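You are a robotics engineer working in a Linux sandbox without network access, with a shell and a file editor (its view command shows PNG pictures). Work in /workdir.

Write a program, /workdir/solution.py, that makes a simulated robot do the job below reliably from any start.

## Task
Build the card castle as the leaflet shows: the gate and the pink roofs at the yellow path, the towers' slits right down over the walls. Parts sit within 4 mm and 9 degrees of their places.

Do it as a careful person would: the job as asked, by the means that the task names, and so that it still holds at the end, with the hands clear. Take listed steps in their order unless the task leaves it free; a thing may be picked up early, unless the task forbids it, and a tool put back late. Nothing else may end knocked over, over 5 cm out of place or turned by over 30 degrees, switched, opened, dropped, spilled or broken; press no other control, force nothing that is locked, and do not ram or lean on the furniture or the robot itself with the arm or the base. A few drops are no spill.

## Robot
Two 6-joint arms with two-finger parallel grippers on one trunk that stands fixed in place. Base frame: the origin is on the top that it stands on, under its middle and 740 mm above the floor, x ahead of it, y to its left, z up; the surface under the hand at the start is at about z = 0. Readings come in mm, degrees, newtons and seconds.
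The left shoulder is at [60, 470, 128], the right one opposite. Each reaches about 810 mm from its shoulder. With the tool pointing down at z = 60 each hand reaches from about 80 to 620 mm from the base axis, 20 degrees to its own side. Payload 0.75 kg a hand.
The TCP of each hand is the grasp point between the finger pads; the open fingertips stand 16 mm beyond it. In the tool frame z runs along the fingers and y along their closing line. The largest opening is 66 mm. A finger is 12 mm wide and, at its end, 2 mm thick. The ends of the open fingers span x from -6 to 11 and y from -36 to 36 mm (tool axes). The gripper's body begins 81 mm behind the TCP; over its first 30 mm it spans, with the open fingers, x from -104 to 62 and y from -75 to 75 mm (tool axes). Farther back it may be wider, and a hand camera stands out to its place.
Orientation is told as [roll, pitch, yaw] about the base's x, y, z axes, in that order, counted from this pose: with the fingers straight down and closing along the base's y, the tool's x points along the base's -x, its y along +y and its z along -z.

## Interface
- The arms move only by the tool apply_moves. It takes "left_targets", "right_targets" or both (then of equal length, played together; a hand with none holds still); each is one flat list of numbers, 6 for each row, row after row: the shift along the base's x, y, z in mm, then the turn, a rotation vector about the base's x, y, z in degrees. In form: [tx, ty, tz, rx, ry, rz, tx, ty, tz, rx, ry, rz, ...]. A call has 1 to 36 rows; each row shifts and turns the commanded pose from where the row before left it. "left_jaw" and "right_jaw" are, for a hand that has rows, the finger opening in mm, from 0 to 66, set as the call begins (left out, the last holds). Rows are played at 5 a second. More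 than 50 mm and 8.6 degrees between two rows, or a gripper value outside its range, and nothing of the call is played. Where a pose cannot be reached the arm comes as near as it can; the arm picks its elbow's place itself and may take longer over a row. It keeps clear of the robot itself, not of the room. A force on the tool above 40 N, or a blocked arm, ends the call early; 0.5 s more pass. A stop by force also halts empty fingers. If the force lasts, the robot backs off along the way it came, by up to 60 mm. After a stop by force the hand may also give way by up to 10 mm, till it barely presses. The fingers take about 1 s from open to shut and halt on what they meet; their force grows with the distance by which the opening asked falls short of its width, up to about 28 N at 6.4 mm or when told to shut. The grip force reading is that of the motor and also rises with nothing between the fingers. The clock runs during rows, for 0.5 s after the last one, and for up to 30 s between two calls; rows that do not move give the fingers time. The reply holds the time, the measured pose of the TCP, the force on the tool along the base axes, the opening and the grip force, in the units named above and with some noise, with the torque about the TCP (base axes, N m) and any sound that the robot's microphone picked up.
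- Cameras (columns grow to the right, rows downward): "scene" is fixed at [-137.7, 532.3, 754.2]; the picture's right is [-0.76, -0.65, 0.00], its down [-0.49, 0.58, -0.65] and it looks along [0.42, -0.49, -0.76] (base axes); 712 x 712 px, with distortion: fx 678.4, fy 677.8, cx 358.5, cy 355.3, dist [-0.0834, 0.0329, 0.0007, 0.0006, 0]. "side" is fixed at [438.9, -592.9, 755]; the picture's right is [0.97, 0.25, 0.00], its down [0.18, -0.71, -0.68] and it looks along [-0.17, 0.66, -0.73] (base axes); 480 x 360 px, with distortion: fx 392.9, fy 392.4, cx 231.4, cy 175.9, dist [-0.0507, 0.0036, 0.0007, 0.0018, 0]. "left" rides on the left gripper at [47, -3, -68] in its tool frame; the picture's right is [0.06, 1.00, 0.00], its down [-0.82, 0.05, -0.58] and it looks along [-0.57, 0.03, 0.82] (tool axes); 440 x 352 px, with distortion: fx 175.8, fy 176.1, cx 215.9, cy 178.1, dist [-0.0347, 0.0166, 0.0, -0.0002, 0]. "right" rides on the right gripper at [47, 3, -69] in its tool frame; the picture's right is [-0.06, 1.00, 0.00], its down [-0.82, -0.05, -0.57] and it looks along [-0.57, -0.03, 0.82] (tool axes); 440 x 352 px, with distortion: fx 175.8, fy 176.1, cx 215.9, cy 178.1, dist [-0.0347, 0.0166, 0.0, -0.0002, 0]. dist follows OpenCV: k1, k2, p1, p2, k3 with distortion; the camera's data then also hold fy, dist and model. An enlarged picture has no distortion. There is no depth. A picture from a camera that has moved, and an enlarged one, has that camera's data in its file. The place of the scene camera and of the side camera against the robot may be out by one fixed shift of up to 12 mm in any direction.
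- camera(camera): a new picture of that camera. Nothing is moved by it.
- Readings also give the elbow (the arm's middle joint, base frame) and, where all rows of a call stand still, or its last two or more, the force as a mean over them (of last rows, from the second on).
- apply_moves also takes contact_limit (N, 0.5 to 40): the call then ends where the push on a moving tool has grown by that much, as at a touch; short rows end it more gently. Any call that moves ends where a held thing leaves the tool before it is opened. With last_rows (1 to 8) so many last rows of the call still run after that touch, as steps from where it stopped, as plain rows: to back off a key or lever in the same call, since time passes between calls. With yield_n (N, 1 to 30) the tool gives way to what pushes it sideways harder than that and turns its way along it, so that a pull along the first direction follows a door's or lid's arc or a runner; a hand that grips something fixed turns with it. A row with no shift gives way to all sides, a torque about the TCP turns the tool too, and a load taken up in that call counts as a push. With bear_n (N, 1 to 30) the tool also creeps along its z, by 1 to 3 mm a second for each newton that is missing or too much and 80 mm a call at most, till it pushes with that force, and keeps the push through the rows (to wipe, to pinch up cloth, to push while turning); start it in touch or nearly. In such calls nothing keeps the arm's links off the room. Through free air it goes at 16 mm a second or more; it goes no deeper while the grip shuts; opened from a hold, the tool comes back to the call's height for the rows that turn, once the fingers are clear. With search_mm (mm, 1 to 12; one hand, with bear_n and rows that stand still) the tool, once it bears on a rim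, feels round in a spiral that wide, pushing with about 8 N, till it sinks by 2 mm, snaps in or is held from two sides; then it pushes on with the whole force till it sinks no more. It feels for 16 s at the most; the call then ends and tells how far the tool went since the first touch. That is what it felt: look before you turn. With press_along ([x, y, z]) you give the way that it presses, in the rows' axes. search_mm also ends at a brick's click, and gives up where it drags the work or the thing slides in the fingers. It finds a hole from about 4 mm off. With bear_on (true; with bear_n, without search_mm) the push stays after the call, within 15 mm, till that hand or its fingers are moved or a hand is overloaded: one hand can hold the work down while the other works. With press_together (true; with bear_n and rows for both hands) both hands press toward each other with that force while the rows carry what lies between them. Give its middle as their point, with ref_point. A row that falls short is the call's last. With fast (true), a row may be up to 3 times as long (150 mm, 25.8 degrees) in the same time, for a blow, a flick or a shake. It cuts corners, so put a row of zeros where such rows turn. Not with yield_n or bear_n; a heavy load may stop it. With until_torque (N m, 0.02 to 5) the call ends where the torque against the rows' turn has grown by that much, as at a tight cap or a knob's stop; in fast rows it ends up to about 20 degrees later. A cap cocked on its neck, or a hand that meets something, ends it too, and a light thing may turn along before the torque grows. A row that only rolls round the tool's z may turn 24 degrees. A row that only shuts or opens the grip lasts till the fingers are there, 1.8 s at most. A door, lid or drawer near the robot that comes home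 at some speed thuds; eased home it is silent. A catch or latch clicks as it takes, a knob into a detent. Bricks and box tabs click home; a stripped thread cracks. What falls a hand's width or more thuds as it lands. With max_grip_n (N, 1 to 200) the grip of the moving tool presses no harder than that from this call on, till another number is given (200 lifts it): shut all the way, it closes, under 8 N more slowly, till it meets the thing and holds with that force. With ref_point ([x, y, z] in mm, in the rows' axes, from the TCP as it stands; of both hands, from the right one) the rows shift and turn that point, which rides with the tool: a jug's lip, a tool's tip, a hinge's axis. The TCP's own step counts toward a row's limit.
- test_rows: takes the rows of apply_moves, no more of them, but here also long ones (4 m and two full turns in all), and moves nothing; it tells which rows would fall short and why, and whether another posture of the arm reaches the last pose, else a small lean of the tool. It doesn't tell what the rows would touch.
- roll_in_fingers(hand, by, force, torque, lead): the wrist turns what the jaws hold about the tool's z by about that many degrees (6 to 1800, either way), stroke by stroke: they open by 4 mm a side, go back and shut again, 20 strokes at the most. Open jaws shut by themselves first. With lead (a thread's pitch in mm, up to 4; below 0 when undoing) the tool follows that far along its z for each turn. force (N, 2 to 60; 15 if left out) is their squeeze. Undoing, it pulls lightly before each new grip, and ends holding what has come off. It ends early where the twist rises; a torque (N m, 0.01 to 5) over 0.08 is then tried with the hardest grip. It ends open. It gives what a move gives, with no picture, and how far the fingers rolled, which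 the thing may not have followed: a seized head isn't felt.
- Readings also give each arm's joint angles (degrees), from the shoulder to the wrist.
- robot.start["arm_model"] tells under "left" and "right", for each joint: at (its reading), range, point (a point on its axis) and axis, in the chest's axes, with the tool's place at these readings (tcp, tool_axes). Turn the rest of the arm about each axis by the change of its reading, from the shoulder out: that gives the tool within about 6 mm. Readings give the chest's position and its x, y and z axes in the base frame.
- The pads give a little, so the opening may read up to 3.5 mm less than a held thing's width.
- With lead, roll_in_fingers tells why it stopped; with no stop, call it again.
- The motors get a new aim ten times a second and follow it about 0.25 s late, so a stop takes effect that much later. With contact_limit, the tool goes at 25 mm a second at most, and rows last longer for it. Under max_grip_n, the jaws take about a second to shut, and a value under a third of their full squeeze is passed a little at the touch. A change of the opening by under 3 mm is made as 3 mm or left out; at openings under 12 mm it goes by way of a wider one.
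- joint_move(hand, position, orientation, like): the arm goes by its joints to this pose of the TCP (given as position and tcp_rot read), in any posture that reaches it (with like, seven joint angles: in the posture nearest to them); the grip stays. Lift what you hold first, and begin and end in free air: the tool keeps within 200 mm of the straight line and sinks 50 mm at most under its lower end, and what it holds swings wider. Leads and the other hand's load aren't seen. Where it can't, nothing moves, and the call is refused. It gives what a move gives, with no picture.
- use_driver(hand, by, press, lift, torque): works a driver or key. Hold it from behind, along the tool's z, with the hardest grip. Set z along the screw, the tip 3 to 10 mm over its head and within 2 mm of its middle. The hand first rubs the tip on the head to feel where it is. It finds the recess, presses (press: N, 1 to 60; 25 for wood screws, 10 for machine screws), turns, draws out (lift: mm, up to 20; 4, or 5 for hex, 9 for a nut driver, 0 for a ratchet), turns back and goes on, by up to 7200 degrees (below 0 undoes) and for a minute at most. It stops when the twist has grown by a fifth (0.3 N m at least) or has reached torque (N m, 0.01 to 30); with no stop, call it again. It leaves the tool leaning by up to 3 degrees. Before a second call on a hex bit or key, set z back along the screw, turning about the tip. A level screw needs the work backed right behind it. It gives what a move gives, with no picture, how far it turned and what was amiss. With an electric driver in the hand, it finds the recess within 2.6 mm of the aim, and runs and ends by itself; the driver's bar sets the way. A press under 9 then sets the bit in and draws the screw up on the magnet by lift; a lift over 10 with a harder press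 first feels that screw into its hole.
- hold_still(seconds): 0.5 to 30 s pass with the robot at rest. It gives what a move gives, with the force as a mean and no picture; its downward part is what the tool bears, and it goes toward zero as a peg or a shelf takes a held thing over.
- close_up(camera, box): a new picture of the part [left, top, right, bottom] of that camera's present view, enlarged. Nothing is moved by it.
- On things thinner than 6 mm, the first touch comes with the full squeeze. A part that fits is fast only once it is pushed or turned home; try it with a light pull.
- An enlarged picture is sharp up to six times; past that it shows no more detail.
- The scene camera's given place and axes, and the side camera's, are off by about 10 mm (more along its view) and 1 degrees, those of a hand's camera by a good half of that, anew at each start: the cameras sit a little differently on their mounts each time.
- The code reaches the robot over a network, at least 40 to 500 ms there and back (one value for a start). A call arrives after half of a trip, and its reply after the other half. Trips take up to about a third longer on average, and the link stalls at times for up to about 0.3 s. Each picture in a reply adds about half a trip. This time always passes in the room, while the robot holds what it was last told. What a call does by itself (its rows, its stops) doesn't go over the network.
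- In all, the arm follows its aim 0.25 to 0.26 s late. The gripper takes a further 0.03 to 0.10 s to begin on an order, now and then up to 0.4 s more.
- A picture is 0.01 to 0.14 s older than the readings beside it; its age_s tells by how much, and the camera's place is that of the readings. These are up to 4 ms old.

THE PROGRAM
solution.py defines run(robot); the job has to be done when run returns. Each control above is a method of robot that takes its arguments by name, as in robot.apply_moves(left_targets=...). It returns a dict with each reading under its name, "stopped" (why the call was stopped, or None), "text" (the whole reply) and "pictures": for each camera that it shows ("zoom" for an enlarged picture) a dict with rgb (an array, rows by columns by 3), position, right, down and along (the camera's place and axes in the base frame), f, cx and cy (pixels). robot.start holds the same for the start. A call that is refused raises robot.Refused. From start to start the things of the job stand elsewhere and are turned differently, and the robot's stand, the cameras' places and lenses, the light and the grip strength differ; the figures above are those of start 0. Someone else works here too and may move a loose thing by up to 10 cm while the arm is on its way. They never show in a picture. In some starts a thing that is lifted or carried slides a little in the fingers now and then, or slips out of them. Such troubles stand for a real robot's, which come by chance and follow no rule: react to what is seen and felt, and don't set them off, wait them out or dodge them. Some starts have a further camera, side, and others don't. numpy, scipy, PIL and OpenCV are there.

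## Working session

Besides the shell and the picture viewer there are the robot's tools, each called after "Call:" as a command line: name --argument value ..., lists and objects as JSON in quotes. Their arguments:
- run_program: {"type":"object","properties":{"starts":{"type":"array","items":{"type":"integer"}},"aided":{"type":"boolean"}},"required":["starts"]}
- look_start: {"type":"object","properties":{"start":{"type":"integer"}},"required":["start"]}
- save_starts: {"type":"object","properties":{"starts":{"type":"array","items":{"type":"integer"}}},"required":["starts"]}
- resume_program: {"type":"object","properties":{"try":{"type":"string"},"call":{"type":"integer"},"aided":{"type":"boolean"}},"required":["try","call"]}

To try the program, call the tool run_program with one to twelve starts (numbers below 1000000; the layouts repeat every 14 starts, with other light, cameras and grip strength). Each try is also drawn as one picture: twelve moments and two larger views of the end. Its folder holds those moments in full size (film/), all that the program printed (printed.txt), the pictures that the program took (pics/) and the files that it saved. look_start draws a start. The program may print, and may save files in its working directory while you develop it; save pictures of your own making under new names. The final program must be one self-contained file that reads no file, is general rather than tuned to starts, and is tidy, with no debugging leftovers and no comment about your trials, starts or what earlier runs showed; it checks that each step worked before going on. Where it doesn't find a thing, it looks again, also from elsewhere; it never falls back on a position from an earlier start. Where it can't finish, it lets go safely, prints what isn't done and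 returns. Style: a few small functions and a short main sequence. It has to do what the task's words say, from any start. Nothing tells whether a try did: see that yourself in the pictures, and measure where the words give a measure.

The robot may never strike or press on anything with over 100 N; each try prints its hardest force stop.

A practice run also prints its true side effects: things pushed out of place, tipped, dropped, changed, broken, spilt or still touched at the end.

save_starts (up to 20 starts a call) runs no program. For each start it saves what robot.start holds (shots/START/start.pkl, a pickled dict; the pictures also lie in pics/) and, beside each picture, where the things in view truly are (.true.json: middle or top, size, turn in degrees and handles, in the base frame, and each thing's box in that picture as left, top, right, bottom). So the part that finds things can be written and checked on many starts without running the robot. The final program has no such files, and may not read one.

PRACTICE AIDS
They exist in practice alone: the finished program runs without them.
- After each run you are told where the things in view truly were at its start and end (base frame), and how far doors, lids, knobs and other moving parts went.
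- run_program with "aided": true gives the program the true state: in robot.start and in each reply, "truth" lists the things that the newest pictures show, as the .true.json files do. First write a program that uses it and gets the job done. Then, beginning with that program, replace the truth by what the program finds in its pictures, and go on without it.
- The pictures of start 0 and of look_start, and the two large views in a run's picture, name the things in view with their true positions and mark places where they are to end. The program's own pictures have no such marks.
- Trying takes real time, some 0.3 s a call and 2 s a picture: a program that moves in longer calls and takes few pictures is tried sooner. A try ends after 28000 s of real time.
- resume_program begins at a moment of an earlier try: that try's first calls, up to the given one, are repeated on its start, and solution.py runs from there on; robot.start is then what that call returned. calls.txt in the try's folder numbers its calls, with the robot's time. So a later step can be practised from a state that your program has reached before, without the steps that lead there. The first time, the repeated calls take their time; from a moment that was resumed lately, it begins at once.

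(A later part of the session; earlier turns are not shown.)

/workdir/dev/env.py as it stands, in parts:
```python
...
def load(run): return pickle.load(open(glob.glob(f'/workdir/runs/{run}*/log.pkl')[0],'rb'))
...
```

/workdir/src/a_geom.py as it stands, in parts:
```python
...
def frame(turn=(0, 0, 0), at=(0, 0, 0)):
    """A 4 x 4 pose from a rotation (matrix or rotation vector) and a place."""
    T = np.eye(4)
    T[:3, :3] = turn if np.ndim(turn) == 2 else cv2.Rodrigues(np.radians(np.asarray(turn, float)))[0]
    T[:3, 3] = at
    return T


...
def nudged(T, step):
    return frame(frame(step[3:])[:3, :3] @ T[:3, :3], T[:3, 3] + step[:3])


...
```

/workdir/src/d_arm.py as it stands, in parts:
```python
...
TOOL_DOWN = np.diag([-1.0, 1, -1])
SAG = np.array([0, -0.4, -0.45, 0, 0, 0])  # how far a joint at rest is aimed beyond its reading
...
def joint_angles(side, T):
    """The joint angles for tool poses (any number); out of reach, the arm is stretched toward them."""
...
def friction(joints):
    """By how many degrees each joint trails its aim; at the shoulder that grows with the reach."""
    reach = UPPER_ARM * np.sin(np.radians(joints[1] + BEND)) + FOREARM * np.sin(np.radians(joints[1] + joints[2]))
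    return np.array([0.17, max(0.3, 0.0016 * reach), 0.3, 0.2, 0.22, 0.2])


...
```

```bash
cd /workdir; cat src/g_act.py; for f in dev/mk.sh dev/hdr.py dev/x1.py dev/x4.py dev/env.py dev/shots.py dev/sv.py dev/p1.py dev/lay.py; do echo "--- $f"; cat $f; done
```

```text
# ---------------------------------------------------------------- taking a part and putting it down

class Trouble(Exception):
    """Something isn't as planned, so the table has to be looked at afresh."""


def carried(arm, part, held):
    """Balls that cover the hand and the part in it."""
    return np.r_[hand_balls(arm.opening), np.insert(apply(held, part.kind.coarse), 3, 3.0, axis=1)]


def travel(table, arm, goal, part=None, held=None, **options):
    """Move the hand, with the part that it holds, to the goal by a free way."""
    balls = carried(arm, part, held) if part else hand_balls(arm.opening)
    route = plan_route(arm, goal, table.obstacles(part), balls)
    if route is None:
        raise Trouble("no free way")
    arm.follow(route, **options)


def park(table, arm):
    """Take the open hand out of the other's way, to where its camera sees the castle from a corner."""
    turn = -125 * arm.side
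    goal = pointing([350, 280 * arm.side, 270], turn, -30 * spin(2, turn) @ Y)
    if np.linalg.norm(gap(arm.pose, goal)[:3]) > 30:
        travel(table, arm, goal, jaw=66)


def refit(table, views, part, doubt, guesses=None, reaches=(14, 8, 4, 3)):
    """Correct a part's pose from pictures, starting from the best of some guesses; whether it was seen."""
    scenery = table.scenery(but=part)
    fits = [fit_model(views, part.kind.solids, guess, doubt, scenery, reaches)
            for guess in ([part.pose] if guesses is None else guesses)]
    fit = max(fits, key=lambda fit: fit.count)
    log("refit", part.name, gap(part.pose, fit.pose), fit.share, [int(f.count) for f in fits][:3], *[shot(view, part.kind.solids, fit.pose, scenery) for view in views])
    seen = fit.share > 0.5 and fit.count > 30
    if seen:
        part.pose = fit.pose
    return seen


def refit_base(table, view, doubt=(3, 3, 1.5, 0.3, 0.3, 1)):
    """Correct the poses of the base and of all that is built on it; whether it was seen."""
    fit = fit_model([view], BASE, table.base, doubt, table.scenery(base=False), (10, 5, 3))
    log("base", gap(table.base, fit.pose), fit.share, fit.count, shot(view, BASE, fit.pose, table.scenery(base=False)))
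    seen = fit.share > 0.5 and fit.count > 40
    if seen:
        for part in table.parts:
            if part.place is not None:
                part.pose = fit.pose @ inv(table.base) @ part.pose
        table.base = fit.pose
    return seen


def refit_built(table, views, part):
    """Correct the pose of a part in the castle, where a wall may lean either way; whether it was seen there."""
    seat = table.base @ PLACES[part.place]
    guesses = seat @ LEANS if part.kind is WALL else [seat]
    return refit(table, views, part, [1, 1, 1, 1.5, 1.5, 1.5], guesses, (5, 3))


def inspect(table, arms):
    """Look at the castle with both parked hands and see how its parts stand."""
    views, bases = [], []
    for arm in arms:
        park(table, arm)
    for arm in arms:
        view = arm.look(apply(table.base, 50 * Z), 280)
        if refit_base(table, view, (6, 6, 4, 1, 1, 1.5)):
            views.append(view)
            bases.append(table.base)
    for view, base in zip(views, bases):
        view.move(table.base @ inv(base))
    for part in table.parts:
        if part.place is not None:
            refit_built(table, views, part)
            log("   built", part.name, part.place, gap(PLACES[part.place], inv(table.base) @ part.pose), truth_of(part))


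def settle(arm, held, goal, within):
    """Correct the hand's pose till the point that it carries rests at the goal."""
    for _ in range(8):
        miss = gap(arm.pose @ held, goal)
        if np.hypot(*miss[:2]) < within and abs(miss[2]) < 2 * within:
            return
        arm.glide(goal @ inv(held), 3)


def lower(arm, start, goal):
    """Lower the hand in short steps; whether it got there without being held up."""
    way, lags = gap(start, goal), [0.0]
    count = int(-way[2] / 3) + 1
    for share in [*np.arange(1, count + 1) / count, 1, 1]:
        aim = nudged(start, way * share)
        arm.glide(aim, 1.5)
        lags.append(-gap(arm.pose, aim)[2])
        if min(lags[-2:]) > 3.5 or gap(arm.pose, goal)[2] > -0.8:
            break
    return lags[-1] < 3


def pick(table, move):
    """Take the part and lift it; its pose in the hand."""
    arm, part, grasp, kind = move.arm, move.part, move.grasp, move.part.kind
    travel(table, arm, shifted(part.pose @ grasp, 55 * Z), jaw=kind.gape)
    for height in (55, 12):
        if height < 50:
            arm.glide(shifted(part.pose @ grasp, height * Z), 8)
            settle(arm, inv(grasp), shifted(part.pose, height * Z), 1.5)
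        if not refit(table, [arm.look(part.middle, 140)], part, [5, 5, 3, 2, 2, 4]):
            raise Trouble("a part isn't where it was")
    if not lower(arm, shifted(part.pose @ grasp, 12 * Z), part.pose @ grasp):
        raise Trouble("the fingers met something")
    arm.set_jaw(0, rows=8, max_grip_n=kind.force)
    log("gripped", arm.opening, arm.grip, gap(arm.pose, part.pose @ grasp))
    held, part.place = inv(arm.pose) @ part.pose, None
    arm.glide(shifted(arm.pose, 18 * Z), 3)
    arm.glide(shifted(arm.pose, 30 * Z), 8)
    return in_hand(table, arm, part, held)


def watch(table, arm, part, held):
    """An enlarged picture of the held part's lower end and what is round it."""
    view = arm.look(apply(arm.pose @ held, 0.3 * part.kind.top * Z), 150)
    part.pose = arm.pose @ held
    return view


def in_hand(table, arm, part, held):
    """See how the part sits in the fingers, where it may have swung or slid; its pose in the hand."""
    if abs(arm.opening - part.kind.width + 1) > 5:
        raise Trouble("the part isn't in the fingers")
    view = watch(table, arm, part, held)
    if not refit(table, [view], part, [3, 3, 3, 4, 4, 4]):
        pivot = frame(at=[3.5, 0, 13])
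        guesses = [shifted(arm.pose @ pivot @ frame(swing * Y) @ inv(pivot) @ held, -slide * Z)
                   for swing in range(-24, 25, 6) for slide in (0, 6, 12)]
        if not refit(table, [view], part, [3, 3, 3, 4, 4, 4], guesses):
            raise Trouble("the part has slipped")
    return inv(arm.pose) @ part.pose


def entry_offset(table, place):
    """By how much the tops of the parts that a place's part meets are off their places, in the base's axes."""
    offset = np.zeros(3)
    for part in table.supports(place):
        pose, seat = inv(table.base) @ part.pose, PLACES[part.place]
        if part.kind is WALL:
            top = apply(PLACES[place], WALL_SHOULDER * Z)
            offset += pose[:3, 1] * ((pose[:3, 3] - top) @ pose[:3, 1]) * [1, 1, 0]
        else:
            offset += apply(pose, TOWER_TOP * Z) - apply(seat, TOWER_TOP * Z)
    return offset


def insert(table, arm, part, held, seat, offset):
    """Lower the held part into its seat, looking after each step; whether it went in."""
    for number, (height, share) in enumerate(part.kind.way_in):
        for push in range(3):
            aim = table.base @ shifted(seat, height * Z + share * offset)
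            arm.glide(aim @ inv(held), 1.5 if number else 4)
            if number == 0:
                settle(arm, held, aim, 0.8)
            view = watch(table, arm, part, held)
            refit_base(table, view)
            seen = refit(table, [view], part, [2, 2, 2, 3, 3, 3])
            miss = gap(part.pose, table.base @ shifted(seat, height * Z + share * offset))
            log("  insert", height, miss, arm.opening)
            if not seen or np.hypot(*miss[3:5]) > 4.5 or (push == 2 and miss[2] < -3):
                return False
            if miss[2] > (-3 if height else -1.2):
                break
    return True


def let_go(arm, kind):
    arm.set_jaw(kind.gape, rows=4)
    arm.glide(shifted(arm.pose, 15 * Z), 3)
    arm.glide(shifted(arm.pose, 35 * Z), 10)


def put(table, move, held, place):
    """Carry the part to its place in the castle and put it in."""
    arm, part, kind, seat = move.arm, move.part, move.part.kind, inv(table.base) @ move.goal
    for attempt in range(5):
        offset = entry_offset(table, place)
        log("offset", offset)
        travel(table, arm, table.base @ shifted(seat, (kind.entry + 15) * Z + offset) @ inv(held), part, held)
        held = in_hand(table, arm, part, held)
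        if not refit_base(table, arm.look()):
            raise Trouble("the base isn't where it was")
        view = arm.look(apply(table.base @ seat, kind.entry * Z), 110)
        for support in table.supports(place):
            refit(table, [view], support, [1, 1, 1, 1, 1, 1], reaches=(8, 4, 3))
        offset = entry_offset(table, place)
        log("offset", offset)
        if insert(table, arm, part, held, seat, offset):
            break
        arm.glide(shifted(arm.pose, (kind.entry + 15 - gap(table.base @ seat, arm.pose @ held)[2]) * Z), 3)
        held = in_hand(table, arm, part, held)
    let_go(arm, kind)
    part.place = place
--- dev/mk.sh
#!/bin/bash
cd /workdir; cat src/*.py dev/hdr.py "$@" > solution.py; python3 -m py_compile solution.py && wc -l solution.py
--- dev/hdr.py


import pickle, time as _time
np.set_printoptions(suppress=True, precision=2, linewidth=200)
_LOG = open("log.txt", "w")
_T0 = _time.time()
REC, START = [], []


def log(*a):
    print("%5.0f" % (_time.time() - _T0), *[round(float(x), 2) if isinstance(x, (float, np.floating)) else x for x in a], file=_LOG, flush=True)


class Spy:
    def __init__(s, robot):
        s.robot, s.start, s.Refused, s.truth = robot, robot.start, robot.Refused, robot.start.get("truth")
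        START.append(dict(robot.start)); SPY.append(s)

    def __getattr__(s, name):
        def call(**kw):
            r = getattr(s.robot, name)(**kw)
            s.truth = r.get("truth") or s.truth
            REC.append((name, kw, r))
            return r
        return call


def dump(**kw):
    pickle.dump(dict(rec=REC, start=START[0], **kw), open("log.pkl", "wb"))


SHOTS, SPY = [], []


def shot(view, solids, pose, others=()):
    names = {id(k.solids): n for n, k in dict(WALL=WALL, TOWER=TOWER, BLUE=BLUE, PINK=PINK).items()}
    names[id(BASE)] = "BASE"
    SHOTS.append(dict(pic=view.picture, pose=view.pose, hand=view.hand[0][1], opening=view.arm.opening, cast=view.arm.cast.copy(), items=[(names[id(solids)], pose)],
                      others=[(names[id(s)], T) for s, T in others if id(s) in names], truth=SPY[0].truth))
    return "#%d" % (len(SHOTS) - 1)


def truth_of(part):
    T = [t for t in SPY[0].truth or [] if part.name.split()[0] in t["name"] and ("roof" in t["name"]) == ("roof" in part.name) and "board" not in t["name"]]
    if T:
        t = min(T, key=lambda t: np.linalg.norm(t["centre"] - part.middle))
        return t["centre"], t["yaw"], t["tilt"]
--- dev/x1.py


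SURVEY = [([210, 400, 300], -90, (0, 0)), ([210, 290, 300], -90, (10, 0)), ([200, 300, 260], -180, (0, 0)), ([200, 150, 260], -180, (0, 0)),
          ([170, 0, 190], -180, (0, 25)), ([190, -20, 180], -90, (-25, 0)), ([210, 170, 290], -90, (10, 0)), ([140, 20, 180], 0, (0, 30)), ([190, -10, 180], 30, (-15, 10))]


def jump(arm, T):
    arm.follow([joint_angles(arm.side, T)] * 2)


def setup(robot):
    arms = [Arm(robot, n) for n in ("left", "right")]
    for arm in arms:
        p = arm.pose[:3, 3]
        arm.glide(shifted(arm.pose, [min(p[0], 330) - p[0], 0, max(0, 280 - p[2]) * (abs(p[1]) > 200)]), 40)
        jump(arm, pointing([280, 450 * arm.side, 300]))
    views = []
    for arm in arms:
        s = arm.side
        for k, (p, turn, lean) in enumerate(SURVEY):
            jump(arm, pointing(np.multiply(p, [1, s, 1]), s * turn, (s * lean[0], lean[1], 0)))
            if k == 0:
                calibrate_camera(arm)
            views.append(arm.look())
        jump(arm, pointing([280, 450 * arm.side, 300]))
    base = calibrate_arms(arms, views)
    log("base", base[:3, 3], heading(base[:, 0]))
    return arms, views, base


--- dev/x4.py


def aided_table(robot, base):
    import json
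    tb = Table(); tb.base = base
    things = {}
    for _, _, r in [(0, 0, robot.start)] + REC:
        for t in r.get("truth") or []:
            things[t["name"], tuple(np.round(np.array(t["centre"]) / 20))] = t
    t = [t for t in things.values() if t["name"] == "castle base"][0]
    fix = base @ inv(frame(t["yaw"] * Z, [*t["centre"][:2], 0]))
    for t in things.values():
        n, c = t["name"], np.array(t["centre"])
        K = {"castle wall": WALL, "gate wall": WALL, "slit tower": TOWER, "blue tower roof": BLUE, "pink tower roof": PINK}.get(n)
        if "leaflet" in n and "castle" in n:
            tb.fixed.append(apply(frame(at=[c[0] - 96, c[1], 0]), skin(LEAFLET, 8)))
        if K:
            tb.parts.append(Part(K, fix @ frame(t["yaw"] * Z, c - K.top / 2 * Z), n[0] == "g"))
    return tb


def run(robot):
    robot = Spy(robot)
    try:
        arms, views, base = setup(robot)
        tb = aided_table(robot, base)
        log([(p.name, p.middle.round()) for p in tb.parts])
        for p in tb.parts:
            if p.kind is TOWER:
                fits = [fit_model(views, TOWER.solids, p.pose @ frame(a * Z), [4, 4, 2, 1, 1, 20], tb.scenery(but=p), (4, 3)) for a in range(0, 360, 45)]
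                log([(round(heading(f.pose[:, 0]) - heading(p.pose[:, 0])) % 360, f.count) for f in fits])
                p.pose = max(fits, key=lambda f: f.count).pose
        for K, gate, idx in ((WALL, True, [0]), (WALL, False, [1, 2, 3]), (TOWER, False, [4, 5, 6, 7]), (BLUE, False, [10, 11]), (PINK, False, [8, 9])):
            while idx:
                P = tb.base @ PLACES
                parts = [p for p in tb.parts if p.kind is K and p.gate == gate and p.place is None]
                M = {(p, i): plan_move(tb, arms, p, P[i] @ K.alike) for p in parts for i in idx}
                c = lambda k: M[k].cost if M[k] else 50
                perm = min(itertools.permutations(idx, len(parts)), key=lambda q: sum(c(k) for k in zip(parts, q)))
                k = min(zip(parts, perm), key=c); m = M[k]; idx.remove(k[1])
                log("== move", m.part.name, k[1], m.arm.name, m.cost, np.degrees(np.arctan2(m.grasp[2, 0], -m.grasp[2, 2])), len(REC))
                park(tb, arms[m.arm is arms[0]])
                put(tb, m, pick(tb, m), k[1]); inspect(tb, arms)
        for arm in arms:
            park(tb, arm)
    except Exception:
        import traceback; log(traceback.format_exc())
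    dump(shots=SHOTS)
--- dev/env.py
import sys,glob,pickle,time
sys.path.insert(0,'/workdir/dev')
for f in sorted(glob.glob('/workdir/src/*.py')): exec(compile(open(f).read(),f,'exec'))
import plot as PL
np.set_printoptions(suppress=True,precision=2,linewidth=190)
def log(*a): print(*[round(float(x),2) if isinstance(x,(float,np.floating)) else x for x in a])
def note(*a,**k): pass
def load(run): return pickle.load(open(glob.glob(f'/workdir/runs/{run}*/log.pkl')[0],'rb'))
class Replay:
    class Refused(Exception): pass
    def __init__(s,d,start): s.rec,s.k,s.start=d['rec'],0,start
    def __getattr__(s,name):
        def call(**kw):
            n,_,r=s.rec[s.k]; s.k+=1; assert n==name,(n,name,s.k); return r
        return call
def draw(view,rgb,items,scale=2,others=(),col=(255,0,0),im=None):
    if im is None: im=cv2.resize(rgb,None,fx=scale,fy=scale,interpolation=cv2.INTER_CUBIC)
    for solids,pose in items:
        P,out,i,o=outline(view,solids,pose,others)
        if len(P):
            for u in (view.project(apply(pose,P))+.5)*scale-.5: cv2.circle(im,(int(round(u[0]*16)),int(round(u[1]*16))),12,col,-1,cv2.LINE_AA,4)
    return im
--- dev/shots.py
exec(open('/workdir/dev/env.py').read())
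def sol(n): return BASE if n=='BASE' else globals()[n].solids
def shot_view(s):
    v=View(s['pic'],s['pose'],s['cast']); v.hand=[(finger_model(s['opening'],.8),s['hand'])]; return v
if __name__=='__main__' and sys.argv[0].endswith('shots.py'):
    d=load(sys.argv[1]); S=d['shots']
    sel=range(len(S)) if len(sys.argv)<3 else eval(sys.argv[2])
    sc=float(sys.argv[3]) if len(sys.argv)>3 else 1.2
    ims=[]
    for k in sel:
        s=S[k]; v=shot_view(s)
        im=draw(v,s['pic']['rgb'],[(sol(n),T) for n,T in s['items']],sc,[(sol(n),T) for n,T in s['others']]); cv2.putText(im,f"{k}",(5,15),0,.5,(255,255,0),1); ims.append(im)
    PL.grid(ims,int(sys.argv[4]) if len(sys.argv)>4 else 3,'/tmp/a.png')
--- dev/sv.py
exec(open('/workdir/dev/env.py').read())
d=load(sys.argv[1]); ims=[]
for n,kw,r in d['rec']:
    if n=='camera': ims.append(list(r['pictures'].values())[0]['rgb'].copy())
ims=ims[:int(sys.argv[2])]
for k,i in enumerate(ims): cv2.putText(i,str(k),(5,20),0,.6,(255,255,0),2)
PL.grid([cv2.resize(i,None,fx=.8,fy=.8,interpolation=cv2.INTER_AREA) for i in ims],5,'/tmp/a.png')
--- dev/p1.py
exec(open('/workdir/dev/env.py').read()); import lay
def world(s):
    tb=Table(); st=pickle.load(open(f'shots/{s}/start.pkl','rb'))
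    class R: start=st
    arms=[Arm(R,n) for n in('left','right')]
    for t in lay.things(s):
        n,c=t['name'],np.array(t['centre']); K={'castle wall':WALL,'gate wall':WALL,'slit tower':TOWER,'blue tower roof':BLUE,'pink tower roof':PINK}.get(n)
        if n=='castle base': tb.base=frame(t['yaw']*Z,c*[1,1,0])
        if 'leaflet' in n: tb.fixed.append(apply(frame(at=[c[0]-96,c[1],0]),skin(LEAFLET,8)))
        if K and t['tilt']<30: tb.parts.append(Part(K,frame(t['yaw']*Z,c-K.top/2*Z),n[0]=='g'))
    return tb,arms
for s in range(14):
    tb,arms=world(s); P=tb.base@PLACES; out=[]; t0=time.time()
    for K,gate,idx in((WALL,True,[0]),(WALL,False,[1,2,3]),(TOWER,False,[4,5,6,7]),(BLUE,False,[10,11]),(PINK,False,[8,9])):
        idx=list(idx)
        while True:
            parts=[p for p in tb.parts if p.kind is K and p.gate==gate and p.place is None]
            if not parts: break
            M={(p,i):plan_move(tb,arms,p,P[i]@K.alike) for p in parts for i in idx}
            c=lambda k:M[k].cost if M[k] else 50
            perm=min(itertools.permutations(idx,len(parts)),key=lambda q:sum(c(k) for k in zip(parts,q)))
            k=min(zip(parts,perm),key=c); m=M[k]
            out.append(f"{k[1]}:{m.arm.name[0]}{m.cost:.1f}/{np.degrees(np.arctan2(m.grasp[2,0],-m.grasp[2,2])):.0f}" if m else f"{k[1]}:NONE")
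            k[0].pose,k[0].place=P[k[1]],k[1]; idx.remove(k[1])
    print(s,' '.join(out),round(time.time()-t0,1))
--- dev/lay.py
import json,glob,sys
def things(s):
    th={}
    for f in glob.glob(f'/workdir/shots/{s}/pics/*.true.json'):
        for t in json.load(open(f))['things']:
            th[(t['name'],tuple(t['centre']))]=t
    return [th[k] for k in sorted(th)]
if __name__=='__main__':
  ab={'blue tower roof':'B','pink tower roof':'P','castle base':'BASE','castle wall':'w','gate wall':'g','slit tower':'T','tower board':'TB','wall board':'WB'}
  for s in range(14):
    o=[]
    for t in things(s):
        n=ab.get(t['name'],t['name'][:4]); c=t['centre']
        o.append(f"{n}({c[0]:.0f},{c[1]:.0f}"+(f",y{t['yaw']:.0f}" if n in('BASE','g','WB','TB') else '')+(f",t{t['tilt']:.0f}" if t['tilt']>2 else '')+')')
    print(s,' '.join(o))
```

```bash
cd /workdir; python3 dev/lay.py; ls runs | tail -8; sed -n 1,400p runs/016_start9/log.txt | cut -c1-170 | grep -n "== move\|#11[0-9]\|insert\|offset" | sed -n 28,75p; nproc
```

```text
0 B(202,112,t13) B(353,271) BASE(216,-49,y-91) w(215,-263) w(260,-262) w(350,-261) g(305,-262,y91) P(207,243) P(331,156) T(10,195,t90) T(107,293) T(125,-329) T(158,-217) TB(219,214,y92) WB(235,-263,y91)
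1 B(28,-286) B(133,-218) BASE(210,-4,y-92) cast(443,-105) w(10,200) w(100,200) w(145,200) coin(330,-695) g(55,200,y-90) P(44,-201) P(153,-305) T(239,270) T(257,141) T(307,-313,t58) T(309,-152,t90) TB(125,-260,y-101)
2 B(25,-323) B(129,-187) BASE(160,-30,y-90) cast(438,-56) w(-4,220) w(85,212) w(130,208) coin(330,-695) g(40,216,y-95) P(7,-214) P(135,-324) T(138,78,t75) T(211,-174) T(211,283) T(318,-292,t90) TB(110,-258,y-89)
3 B(26,-288) B(152,-215) BASE(201,-26,y-92) cast(443,-65) w(-1,220) w(89,216) w(134,214) coin(330,-695) g(44,218,y-93) P(36,-179) P(142,-301) T(201,281) T(209,144) T(248,-195) T(273,-325) TB(147,-258,y-97)
4 B(2,-288) B(125,-120,t21) BASE(182,39,y-89) w(-10,262) w(80,255) w(125,252) coin(330,-645) g(35,258,y-94) P(3,-152) P(117,-260) T(160,359,t9) T(186,-257) T(232,218) T(244,-189) TB(122,-217,y-96)
5 B(-8,-290) B(125,-167) BASE(166,21,y-87) cast(470,-90) w(10,251) w(99,259) w(144,263) coin(330,-645) g(54,255,y-85) P(13,-168) P(136,-308,t17) T(189,336) T(195,246) T(217,-368,t90) T(320,-85,t90) TB(125,-210,y-90)
6 B(16,-285,t17) B(153,-163) BASE(166,26,y-90) w(29,265) w(119,264) w(164,264) coin(330,-645) g(74,264,y-90) P(20,-148) P(140,-248) T(209,192) T(217,312) T(256,-259) T(258,-146) TB(147,-205,y-98) WB(144,264,y-90)
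7 B(171,227) B(284,319) BASE(192,28,y79) w(155,-200) w(200,-200) w(290,-200) g(245,-200,y90) P(178,326) P(299,231) T(-42,274,t90) T(37,-135) T(43,233) T(101,-330) TB(173,270,y88) WB(175,-200,y90)
8 B(-17,-288,t17) B(143,-200) BASE(169,-32,y-93) w(32,182) w(122,187) w(167,189) coin(330,-695) g(77,184,y-87) P(6,-196) P(166,-272) T(216,168) T(235,-191) T(236,327) T(248,-318) TB(137,-263,y-93) WB(147,188,y-87)
9 B(-17,-263,t18) B(150,-190) BASE(181,2,y-93) w(42,208) w(132,213) w(177,215) coin(330,-645) g(87,210,y-87) P(21,-141) P(136,-275) T(198,372) T(213,-270) T(265,186) T(275,-210) TB(143,-232,y-99) WB(157,214,y-87)
10 B(14,-282) B(148,-222) BASE(184,-7,y-91) cast(461,-93) w(42,218) w(132,211) w(177,208) g(87,215,y-94) P(0,-174,t20) P(145,-345) T(217,152) T(224,-122,t78) T(226,-305) T(236,273) TB(144,-264,y-95) WB(157,210,y-94)
11 B(2,-330) B(105,-212) BASE(173,-42,y85) w(-7,201) w(83,202) w(128,202) coin(330,-695) g(38,201,y-90) P(7,-256) P(104,-298) T(168,-290) T(190,285) T(204,160) T(212,-204) TB(104,-255,y-91) WB(108,202,y-90)
12 B(4,-257) B(125,-167) BASE(160,20,y-90) cast(432,4) w(6,235) w(95,243) w(140,247) coin(330,-645) g(51,239,y-85) P(44,-112,t17) P(125,-253) T(198,-82,t75) T(227,173) T(228,409,t90) T(251,-370,t90) TB(125,-210,y-90)
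13 B(3,-309) B(134,-193) BASE(184,-36,y-91) cast(509,-66) w(11,210) w(101,206) w(146,204) coin(330,-695) g(56,208,y-92) P(22,-195) P(134,-275) T(212,-214) T(219,276) T(255,-325) T(360,99,t90) TB(135,-256,y-88)
012_start3
013_start3
014_start6
014_start9
015_start6
015_start9
016_start6
016_start9
113:  115 offset [0. 0. 0.]
116:  119 offset [0. 0. 0.]
119:  121   insert 12 [ 0.94  0.32  0.05  0.45  0.04 -0.06] 32.6
122:  122   insert 8 [ 1.31  2.03 -3.27  1.2   0.11  0.03] 32.6
125:  123   insert 8 [ 0.07 -0.66  2.07  0.56  0.08 -0.04] 32.6
128:  123   insert 5 [ 0.74  0.51 -0.5   0.49 -0.26 -0.29] 32.8
131:  124   insert 2 [ 0.85  0.16 -1.62 -0.56 -0.36 -0.49] 32.6
134:  126   insert 0 [ 0.48 -0.22  0.02 -0.47 -0.03 -0.1 ] 32.6
145:  129 == move tower 6 right 0.01 -20.0 207
150:  136 offset [-0.4  -0.07  0.  ]
155:  139 offset [-0.4  -1.03  0.  ]
158:  144   insert 68 [-2.39  2.59  1.54  0.15  0.37  0.53] 42.6
161:  145   insert 62 [-0.39  0.24 -1.93 -0.5   0.11 -0.25] 42.6
164:  147   insert 57 [-0.65  0.43  1.01 -0.06 -0.   -0.2 ] 42.6
167:  148   insert 53 [-0.67  1.27  1.45  0.1   0.08 -0.13] 42.6
169:  149 refit tower [-0.02 -0.05 -0.04 -0.02 -0.03  0.08] 0.96 [265] #110
170:  149   insert 50 [ 0.22  0.45  0.87  0.1   0.15 -0.17] 42.6
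171:  150 base [-0.04  0.19 -0.02 -0.    0.03 -0.02] 0.79 181 #111
172:  150 refit tower [-0.08 -0.41  0.09 -0.28  0.06  0.07] 0.96 [266] #112
173:  150   insert 47 [-0.25  0.7   0.6   0.11 -0.02 -0.22] 42.8
174:  152 base [-0.02  0.   -0.05  0.    0.02  0.03] 0.8 177 #113
175:  152 refit tower [-3.55 -0.24  1.22 -0.09  2.79  0.23] 0.98 [260] #114
176:  152   insert 42 [ 1.51  0.01 -3.1  -0.2  -2.7  -0.01] 42.8
177:  153 base [-1.15 -0.93 -0.85 -0.05  0.    0.06] 0.76 162 #115
178:  153 refit tower [-5.14  0.21  2.79  0.32  4.52  0.05] 0.99 [250] #116
179:  153   insert 42 [ 5.73  0.98  0.73  0.34 -4.64 -0.15] 42.6
180:  156 refit tower [-3.75  0.66  2.94  0.63  3.55  0.08] 0.99 [242] #117
181:  156 offset [-0.4  -1.03  0.  ]
182:  158 refit tower [-0.02 -0.02  0.17 -0.02  0.14  0.  ] 0.98 [252] #118
183:  158 base [-0.6   1.25  0.43  0.    0.    0.05] 0.87 224 #119
186:  158 offset [-0.4  -1.03  0.  ]
189:  159   insert 68 [ 1.62  0.34  2.09  0.13  0.05 -0.34] 42.6
192:  161   insert 62 [ 1.53 -0.39  1.67  0.03 -0.01 -0.66] 42.6
195:  162   insert 57 [ 0.17  1.76  3.04  0.09 -0.28  0.04] 42.6
198:  163   insert 53 [ 2.    1.36 -0.4  -0.   -2.66  0.21] 42.6
201:  165   insert 50 [-2.48  1.3   1.29 -0.08  0.17  0.19] 42.6
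203:  167 offset [-0.4  -1.03  0.  ]
208:  170 offset [-0.4  -1.03  0.  ]
211:  173   insert 68 [-1.03  0.65  0.06 -0.05  0.17  0.12] 42.6
214:  174   insert 62 [-1.15  0.21 -1.12 -0.1   0.12 -0.16] 42.6
217:  176   insert 57 [ 0.5   0.74  1.86  0.16 -0.33 -0.19] 42.6
220:  177   insert 53 [ 1.61  0.46 -0.48 -0.16 -2.14  0.09] 42.6
223:  179   insert 50 [-1.53  1.39  2.77  0.04  0.09  0.41] 42.8
225:  181 offset [-0.4  -1.03  0.  ]
230:  183 offset [-0.4  -1.03  0.  ]
233:  187   insert 68 [-1.49  1.15  1.17  0.05  0.06 -0.11] 42.6
236:  189   insert 62 [-0.74 -0.38  1.16 -0.11  0.12 -0.12] 42.6
239:  190   insert 57 [-0.22 -0.96  2.5   0.16  0.03 -0.12] 42.6
2
```

```bash
cd /workdir; python3 dev/shots.py 016_start9 "[104,106,110,112,114,116]" 1.3 3
```

```text
(no output)
```

View /tmp/a.png

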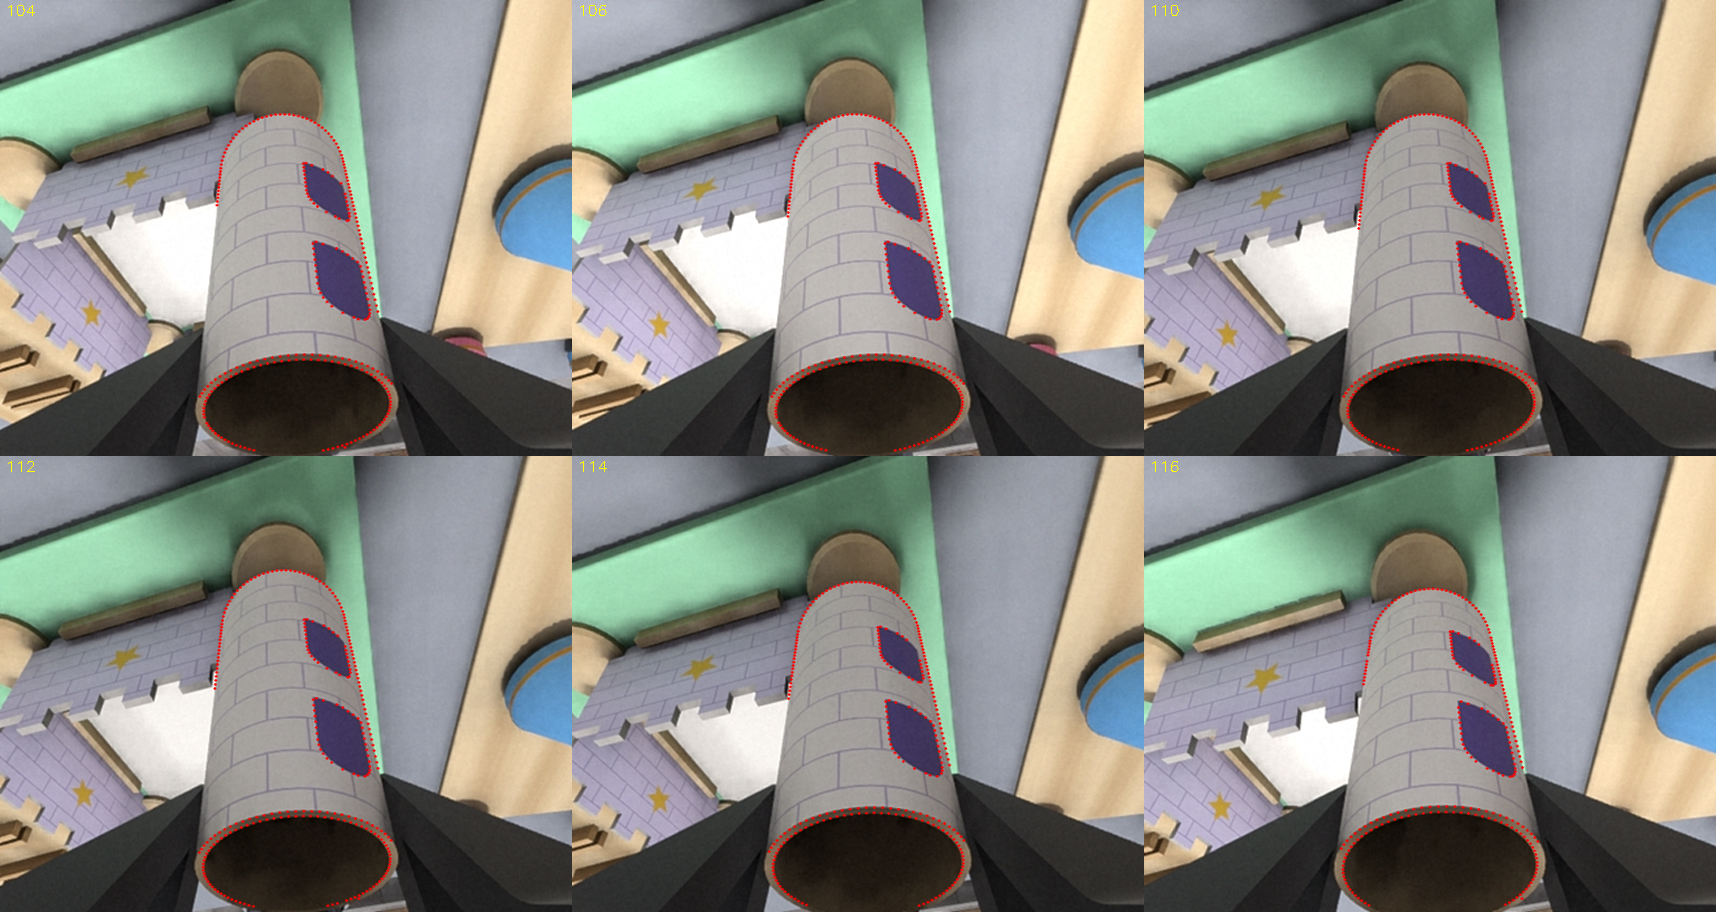

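```bash
cd /workdir; cat > dev/s1.py <<'EOF'
exec(open('/workdir/dev/env.py').read())
def series(run):
    d=load(run); out=[]
    def rd(r,n): return frame(Rotation.from_euler("xyz", r[n+"_tcp_rot"], degrees=True).as_matrix()@TOOL_DOWN, r[n+"_position"])
    for n,s in(('left',1),('right',-1)):
        told=rd(d['start'],n); prev=joint_angles(s,told); S=[]
        for name,kw,r in d['rec']:
            if name=='apply_moves' and n+'_targets' in kw:
                rows=np.reshape(kw[n+'_targets'],(-1,6)); qs=[joint_angles(s,told)]
                for row in rows: told=nudged(told,row); qs.append(joint_angles(s,told))
                q=joint_angles(s,rd(r,n))
                if r['stopped'] or 'out of reach' in r['text']: told=rd(r,n)
                S.append(dict(q=q,moved=q-prev,slack=joint_angles(s,told)-q,last=qs[-1]-qs[max(0,len(qs)-3)],n=len(rows),big=np.abs(np.array(qs)-qs[0]).max())); prev=q
            elif name in('camera','close_up') and S and kw['camera']==n:
                pass
        out.append(S)
    return out
if __name__=='__main__':
  for S in series(sys.argv[1])[1:]:
    for s in S[int(sys.argv[2]):int(sys.argv[3])]: print(s['n'],s['moved'],s['slack'],friction(s['q'])[1].round(2))
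EOF
python3 dev/s1.py 016_start9 18 70
```

```text
2 [-0.11  0.06  0.45 -0.02 -0.59 -0.25] [-0.06 -0.21 -0.03  0.05 -0.04  0.15] 0.47
2 [-0.08  0.33  0.01  0.1  -0.31 -0.15] [-0.02 -0.23  0.2   0.21 -0.18  0.08] 0.47
2 [ 0.04  0.08  0.8   0.25 -0.87 -0.03] [ 0.19 -0.08 -0.26  0.17  0.23 -0.16] 0.46
2 [ 0.18  0.54 -0.02 -0.04 -0.01 -0.16] [ 0.02 -0.25 -0.58  0.35  0.27 -0.47] 0.47
8 [-0.02  0.27 -0.1   0.38  0.31 -0.59] [ 0.04 -0.52 -0.48 -0.03 -0.04  0.11] 0.47
7 [ 0.06 -1.48 -1.6  -1.12  3.05  1.71] [-0.03 -1.22 -0.99  0.1   0.65  0.06] 0.47
4 [-0.06 -2.47 -3.79 -1.51  6.13  2.76] [ 0.03 -1.12 -0.9   0.19  0.21 -0.19] 0.47
13 [ 16.74  29.19 -45.64  -1.    31.18 -40.88] [ 0.14 -0.69  0.26  0.21 -0.24 -0.18] 0.73
3 [ 0.13  0.04  1.8   0.09 -2.08  0.31] [ 0.12 -0.7   0.8   0.62 -0.64  0.07] 0.73
1 [-0.03 -0.    0.82  0.56 -0.57 -0.03] [-0.19 -1.32  0.54  0.33 -0.48 -0.25] 0.73
1 [-0.44 -0.03  0.03  0.07  0.12 -0.22] [ 0.11 -1.51 -0.1  -0.14 -0.16 -0.06] 0.73
1 [ 0.11  0.07 -0.16 -0.55  0.12  0.22] [ 0.34 -1.67 -0.24  0.05 -0.24  0.09] 0.73
1 [ 0.25 -0.05  0.06 -0.03 -0.21 -0.06] [ 0.28 -1.77 -0.44  0.48 -0.47 -0.02] 0.73
1 [ 0.    0.01 -0.3   0.57  0.16  0.12] [-0.06 -1.88 -0.33  0.13 -0.19 -0.01] 0.73
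1 [-0.06 -0.02  0.03 -0.08 -0.08 -0.15] [-0.06 -1.98  0.24 -0.19 -0.37 -0.22] 0.73
1 [-0.05 -0.25  0.45 -0.52 -0.22  0.06] [-0.02 -1.82 -0.13  0.05  0.07  0.12] 0.73
1 [-0.01 -0.01  0.04 -0.   -0.02 -0.02] [ 0.33 -0.52 -0.77  0.45  0.36  0.15] 0.73
4 [ 0.03  0.12  0.39  0.51 -0.6  -0.99] [ 0.39 -0.22 -0.29  0.21  0.02  0.08] 0.73
5 [ 0.01  0.65  0.52 -0.04 -0.7  -0.13] [ 0.42 -0.37 -0.05 -0.14 -0.06  0.18] 0.73
3 [-0.02  0.06  0.74 -0.13 -0.66 -0.12] [ 0.47 -0.32 -0.12 -0.12 -0.05  0.23] 0.73
2 [ 0.22  0.1   0.3  -0.06 -0.49  0.06] [ 0.26 -0.29 -0.01  0.33 -0.04  0.09] 0.73
2 [-0.2   0.02  0.6   0.28 -0.69 -0.52] [ 0.12 -0.2  -0.1   0.17  0.14 -0.02] 0.73
3 [-0.24  0.15  0.27  0.05 -0.51 -0.1 ] [ 0.53 -0.11  0.26 -0.08 -0.13  0.12] 0.73
2 [ 0.48  0.52  0.23 -0.38  0.02  0.2 ] [ 0.22 -0.51  0.26  0.14 -0.17 -0.06] 0.73
14 [ 0.01 -0.75 -5.9  -0.1   7.24  2.2 ] [ 0.21 -2.02 -0.2   0.27 -0.23  0.17] 0.74
7 [ 1.55 -2.12  2.31 -3.09 -3.31  0.9 ] [ 0.34 -0.38  0.15  0.14 -0.38 -0.04] 0.72
3 [ 0.14  0.61  1.48  0.08 -2.19 -0.31] [ 0.42 -0.49  0.21  0.37 -0.27  0.1 ] 0.72
3 [-0.02  0.31  0.59  0.1  -0.76 -0.49] [-0.06 -0.58  0.32  0.29 -0.4   0.04] 0.73
3 [-0.37 -0.02  1.24  0.11 -1.14 -0.06] [ 0.03 -0.52 -0.02  0.18 -0.17  0.27] 0.72
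2 [-0.01  0.06  0.04 -0.16 -0.25 -0.03] [ 0.41 -0.42 -0.12 -0.12 -0.57  0.19] 0.72
3 [-0.01  0.09  0.69 -0.13 -0.9  -0.25] [ 0.56 -0.34  0.12 -0.06 -0.29  0.07] 0.72
11 [ 0.33 -0.79 -3.74 -0.25  4.79  1.41] [ 0.23 -1.86 -1.01  0.06  0.21  0.11] 0.72
7 [ 3.14 -1.66  0.76 -6.03 -2.35  2.53] [ 0.15 -0.23 -0.23  0.08 -0.33 -0.1 ] 0.71
4 [-0.01  0.39  2.14  0.13 -2.84 -0.13] [-0.09 -0.23 -0.22  0.12  0.05  0.4 ] 0.71
1 [-0.29  0.07  0.18  0.02  0.04  0.06] [-0.05 -0.35 -0.39 -0.26  0.45  0.48] 0.71
1 [-0.05  0.04 -0.12 -0.28  0.7   0.19] [ 0.33 -1.04 -0.87 -0.13  0.08  0.36] 0.71
1 [ 0.2   0.    0.01 -0.04 -0.23 -0.  ] [ 0.22 -1.55 -0.92  0.31 -0.13 -0.04] 0.71
1 [-0.06 -0.11 -0.05  0.32 -0.2  -0.35] [-0.06 -1.63 -0.93  0.17 -0.06  0.19] 0.71
1 [-0.03 -0.12 -0.02 -0.19  0.03  0.31] [-0.09 -1.52 -0.91 -0.03  0.35  0.28] 0.71
5 [-0.03  0.13  0.75  0.04 -0.9  -0.5 ] [ 0.19 -0.31 -0.13  0.33 -0.14  0.05] 0.71
5 [-0.01  0.48  0.85  0.32 -0.83 -0.2 ] [ 0.24 -0.51 -0.04  0.04 -0.24  0.5 ] 0.71
2 [-0.01 -0.01  0.34 -0.28 -0.48  0.35] [ 0.26 -0.93  0.34 -0.09 -0.59  0.25] 0.71
3 [-0.04  0.01  1.14 -0.   -1.38 -0.07] [ 0.34 -0.83 -0.02  0.25 -0.06 -0.12] 0.71
11 [ 0.11 -0.87 -3.82 -0.15  5.13  0.85] [ 0.23 -1.74 -1.11 -0.07  0.41  0.18] 0.71
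7 [ 3.56 -0.83  0.42 -6.6  -1.83  3.5 ] [ 0.1  -0.27 -0.34 -0.1   0.12 -0.1 ] 0.7
4 [ 0.    0.17  2.56 -0.37 -2.81 -0.08] [ 0.27 -0.33 -0.54 -0.26  0.28  0.57] 0.7
1 [-0.01  0.14 -0.11 -0.21  0.4   0.52] [-0.05 -1.23 -1.03 -0.21  0.31  0.35] 0.7
1 [-0.03 -0.4  -0.15  0.08 -0.44 -0.01] [-0.07 -1.51 -0.98  0.07  0.32 -0.05] 0.7
1 [-0.14  0.01  0.02 -0.07  0.39 -0.23] [ 0.05 -0.12 -0.54 -0.15  0.37 -0.03] 0.7
1 [ 0.    0.08  0.04 -0.02 -0.01 -0.1 ] [ 0.39 -0.03 -0.49  0.07  0.05  0.18] 0.7
1 [ 0.02  0.18  0.02  0.1  -0.18 -0.1 ] [ 0.48 -0.12 -0.53  0.08  0.16  0.58] 0.7
4 [ 0.18  0.25  0.78  0.03 -1.15  0.1 ] [ 0.39 -0.19 -0.38  0.09  0.25  0.54] 0.7
```

```bash
cd /workdir; cat > dev/s2.py <<'EOF'
exec(open('/workdir/dev/s1.py').read().split("if __name__")[0])
ALL=[S for r in('016_start6','016_start9','015_start6','015_start9','014_start6','014_start9') for S in series(r)]
def ev(gain,fs,clip=True,thr=0.1):
    E=[[] for _ in range(6)]
    for S in ALL:
        sag=SAG.copy()
        for s in S:
            f=friction(s['q'])*fs; d=np.sign(s['moved']); mv=np.abs(s['moved'])>thr
            e=s['slack']-(sag+d*f)
            if s['big']<4:
                for j in range(6):
                    if mv[j]: E[j].append((e[j],d[j]))
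            sag=sag+gain*e*mv*(s['big']<15)
            if clip: sag=np.clip(sag,s['slack']-f*clip,s['slack']+f*clip)
    return np.array([np.sqrt(np.mean(np.minimum(np.array(x)[:,0]**2,.6))) for x in E]), np.array([np.mean(np.prod(x,1)) for x in E])
for gain in(0,.15,.3,.5):
  for fs in (1,.8,.6,.3):
    for clip in(1,2,0): print(gain,fs,clip,*ev(gain,fs,clip))
EOF
python3 dev/s2.py
```

```text
0 1 1 [0.2  0.23 0.29 0.29 0.28 0.35] [-0.1  -0.08 -0.1  -0.19 -0.15 -0.21]
0 1 2 [0.21 0.37 0.27 0.3  0.27 0.34] [-0.05 -0.06 -0.   -0.15 -0.12 -0.17]
0 1 0 [0.36 0.47 0.49 0.43 0.49 0.4 ] [-0.01 -0.11  0.18 -0.14  0.17 -0.15]
0 0.8 1 [0.2  0.26 0.29 0.28 0.27 0.34] [-0.08 -0.03 -0.06 -0.16 -0.12 -0.19]
0 0.8 2 [0.19 0.29 0.26 0.27 0.26 0.32] [-0.03  0.09  0.03 -0.12 -0.08 -0.14]
0 0.8 0 [0.36 0.45 0.49 0.42 0.49 0.39] [ 0.02  0.    0.24 -0.1   0.21 -0.11]
0 0.6 1 [0.2  0.3  0.29 0.28 0.26 0.33] [-0.07  0.01 -0.03 -0.14 -0.09 -0.16]
0 0.6 2 [0.18 0.29 0.28 0.26 0.25 0.31] [-0.01  0.19  0.05 -0.1  -0.06 -0.12]
0 0.6 0 [0.36 0.43 0.5  0.42 0.48 0.39] [ 0.06  0.12  0.3  -0.06  0.25 -0.07]
0 0.3 1 [0.2  0.34 0.31 0.27 0.25 0.33] [-0.05  0.07  0.02 -0.11 -0.05 -0.13]
0 0.3 2 [0.19 0.33 0.3  0.26 0.25 0.32] [-0.02  0.18  0.06 -0.08 -0.03 -0.1 ]
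0 0.3 0 [0.37 0.44 0.52 0.42 0.49 0.39] [ 0.11  0.29  0.39 -0.    0.32 -0.01]
0.15 1 1 [0.2  0.21 0.27 0.3  0.26 0.35] [-0.1  -0.07 -0.09 -0.19 -0.14 -0.21]
0.15 1 2 [0.21 0.28 0.25 0.29 0.25 0.33] [-0.06  0.01 -0.   -0.15 -0.1  -0.17]
0.15 1 0 [0.3  0.31 0.33 0.33 0.37 0.36] [-0.01  0.02  0.04 -0.15 -0.03 -0.15]
0.15 0.8 1 [0.19 0.24 0.28 0.28 0.26 0.34] [-0.09 -0.02 -0.06 -0.16 -0.11 -0.19]
0.15 0.8 2 [0.19 0.27 0.25 0.27 0.24 0.31] [-0.03  0.1   0.03 -0.12 -0.07 -0.14]
0.15 0.8 0 [0.3  0.32 0.34 0.32 0.37 0.34] [ 0.02  0.12  0.09 -0.11  0.   -0.11]
0.15 0.6 1 [0.19 0.29 0.29 0.27 0.25 0.33] [-0.07  0.02 -0.02 -0.14 -0.09 -0.16]
0.15 0.6 2 [0.18 0.29 0.27 0.26 0.23 0.31] [-0.02  0.18  0.05 -0.1  -0.05 -0.12]
0.15 0.6 0 [0.3  0.36 0.35 0.31 0.37 0.34] [ 0.06  0.21  0.14 -0.07  0.04 -0.07]
0.15 0.3 1 [0.2  0.33 0.31 0.27 0.25 0.33] [-0.05  0.08  0.02 -0.11 -0.05 -0.13]
0.15 0.3 2 [0.18 0.33 0.29 0.25 0.24 0.31] [-0.02  0.18  0.06 -0.08 -0.03 -0.1 ]
0.15 0.3 0 [0.31 0.43 0.38 0.3  0.37 0.33] [ 0.11  0.36  0.21 -0.01  0.09 -0.01]
0.3 1 1 [0.2  0.21 0.26 0.3  0.26 0.35] [-0.11 -0.07 -0.08 -0.2  -0.13 -0.22]
0.3 1 2 [0.21 0.25 0.24 0.29 0.25 0.33] [-0.06  0.02 -0.01 -0.17 -0.09 -0.18]
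0.3 1 0 [0.28 0.27 0.28 0.31 0.32 0.34] [-0.02  0.02  0.03 -0.16 -0.05 -0.16]
0.3 0.8 1 [0.19 0.23 0.27 0.28 0.25 0.33] [-0.09 -0.02 -0.05 -0.17 -0.11 -0.19]
0.3 0.8 2 [0.19 0.26 0.25 0.27 0.23 0.31] [-0.04  0.1   0.03 -0.13 -0.07 -0.15]
0.3 0.8 0 [0.28 0.29 0.29 0.3  0.31 0.33] [ 0.02  0.11  0.07 -0.12 -0.02 -0.12]
0.3 0.6 1 [0.19 0.28 0.28 0.27 0.25 0.33] [-0.07  0.02 -0.02 -0.14 -0.08 -0.16]
0.3 0.6 2 [0.18 0.29 0.26 0.26 0.23 0.31] [-0.02  0.16  0.05 -0.1  -0.04 -0.13]
0.3 0.6 0 [0.28 0.34 0.31 0.28 0.31 0.32] [ 0.05  0.2   0.12 -0.08  0.01 -0.08]
0.3 0.3 1 [0.2  0.33 0.3  0.27 0.25 0.33] [-0.05  0.08  0.02 -0.11 -0.05 -0.13]
0.3 0.3 2 [0.18 0.32 0.29 0.25 0.24 0.31] [-0.02  0.18  0.06 -0.08 -0.02 -0.1 ]
0.3 0.3 0 [0.28 0.42 0.35 0.28 0.31 0.31] [ 0.11  0.34  0.19 -0.01  0.06 -0.02]
0.5 1 1 [0.2  0.22 0.25 0.3  0.26 0.35] [-0.12 -0.07 -0.08 -0.21 -0.13 -0.23]
0.5 1 2 [0.21 0.24 0.24 0.3  0.25 0.34] [-0.07  0.01 -0.02 -0.18 -0.09 -0.2 ]
0.5 1 0 [0.27 0.25 0.26 0.31 0.28 0.34] [-0.04  0.    0.01 -0.18 -0.08 -0.18]
0.5 0.8 1 [0.19 0.23 0.26 0.28 0.24 0.34] [-0.1  -0.02 -0.05 -0.18 -0.1  -0.2 ]
0.5 0.8 2 [0.19 0.25 0.25 0.27 0.24 0.32] [-0.05  0.08  0.02 -0.15 -0.07 -0.16]
0.5 0.8 0 [0.26 0.27 0.27 0.29 0.27 0.33] [ 0.    0.09  0.05 -0.13 -0.05 -0.14]
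0.5 0.6 1 [0.19 0.27 0.27 0.27 0.24 0.33] [-0.08  0.02 -0.02 -0.15 -0.08 -0.17]
0.5 0.6 2 [0.18 0.29 0.26 0.26 0.23 0.31] [-0.03  0.14  0.04 -0.11 -0.05 -0.14]
0.5 0.6 0 [0.26 0.33 0.29 0.27 0.27 0.31] [ 0.04  0.17  0.1  -0.09 -0.02 -0.1 ]
0.5 0.3 1 [0.2  0.32 0.3  0.27 0.25 0.32] [-0.05  0.08  0.03 -0.11 -0.04 -0.13]
0.5 0.3 2 [0.18 0.32 0.29 0.25 0.24 0.31] [-0.02  0.17  0.06 -0.08 -0.02 -0.11]
0.5 0.3 0 [0.27 0.41 0.34 0.26 0.28 0.3 ] [ 0.1   0.3   0.16 -0.03  0.03 -0.04]
```

```bash
cd /workdir; python3 dev/sv.py 016_start9 18
```

```text
(no output)
```

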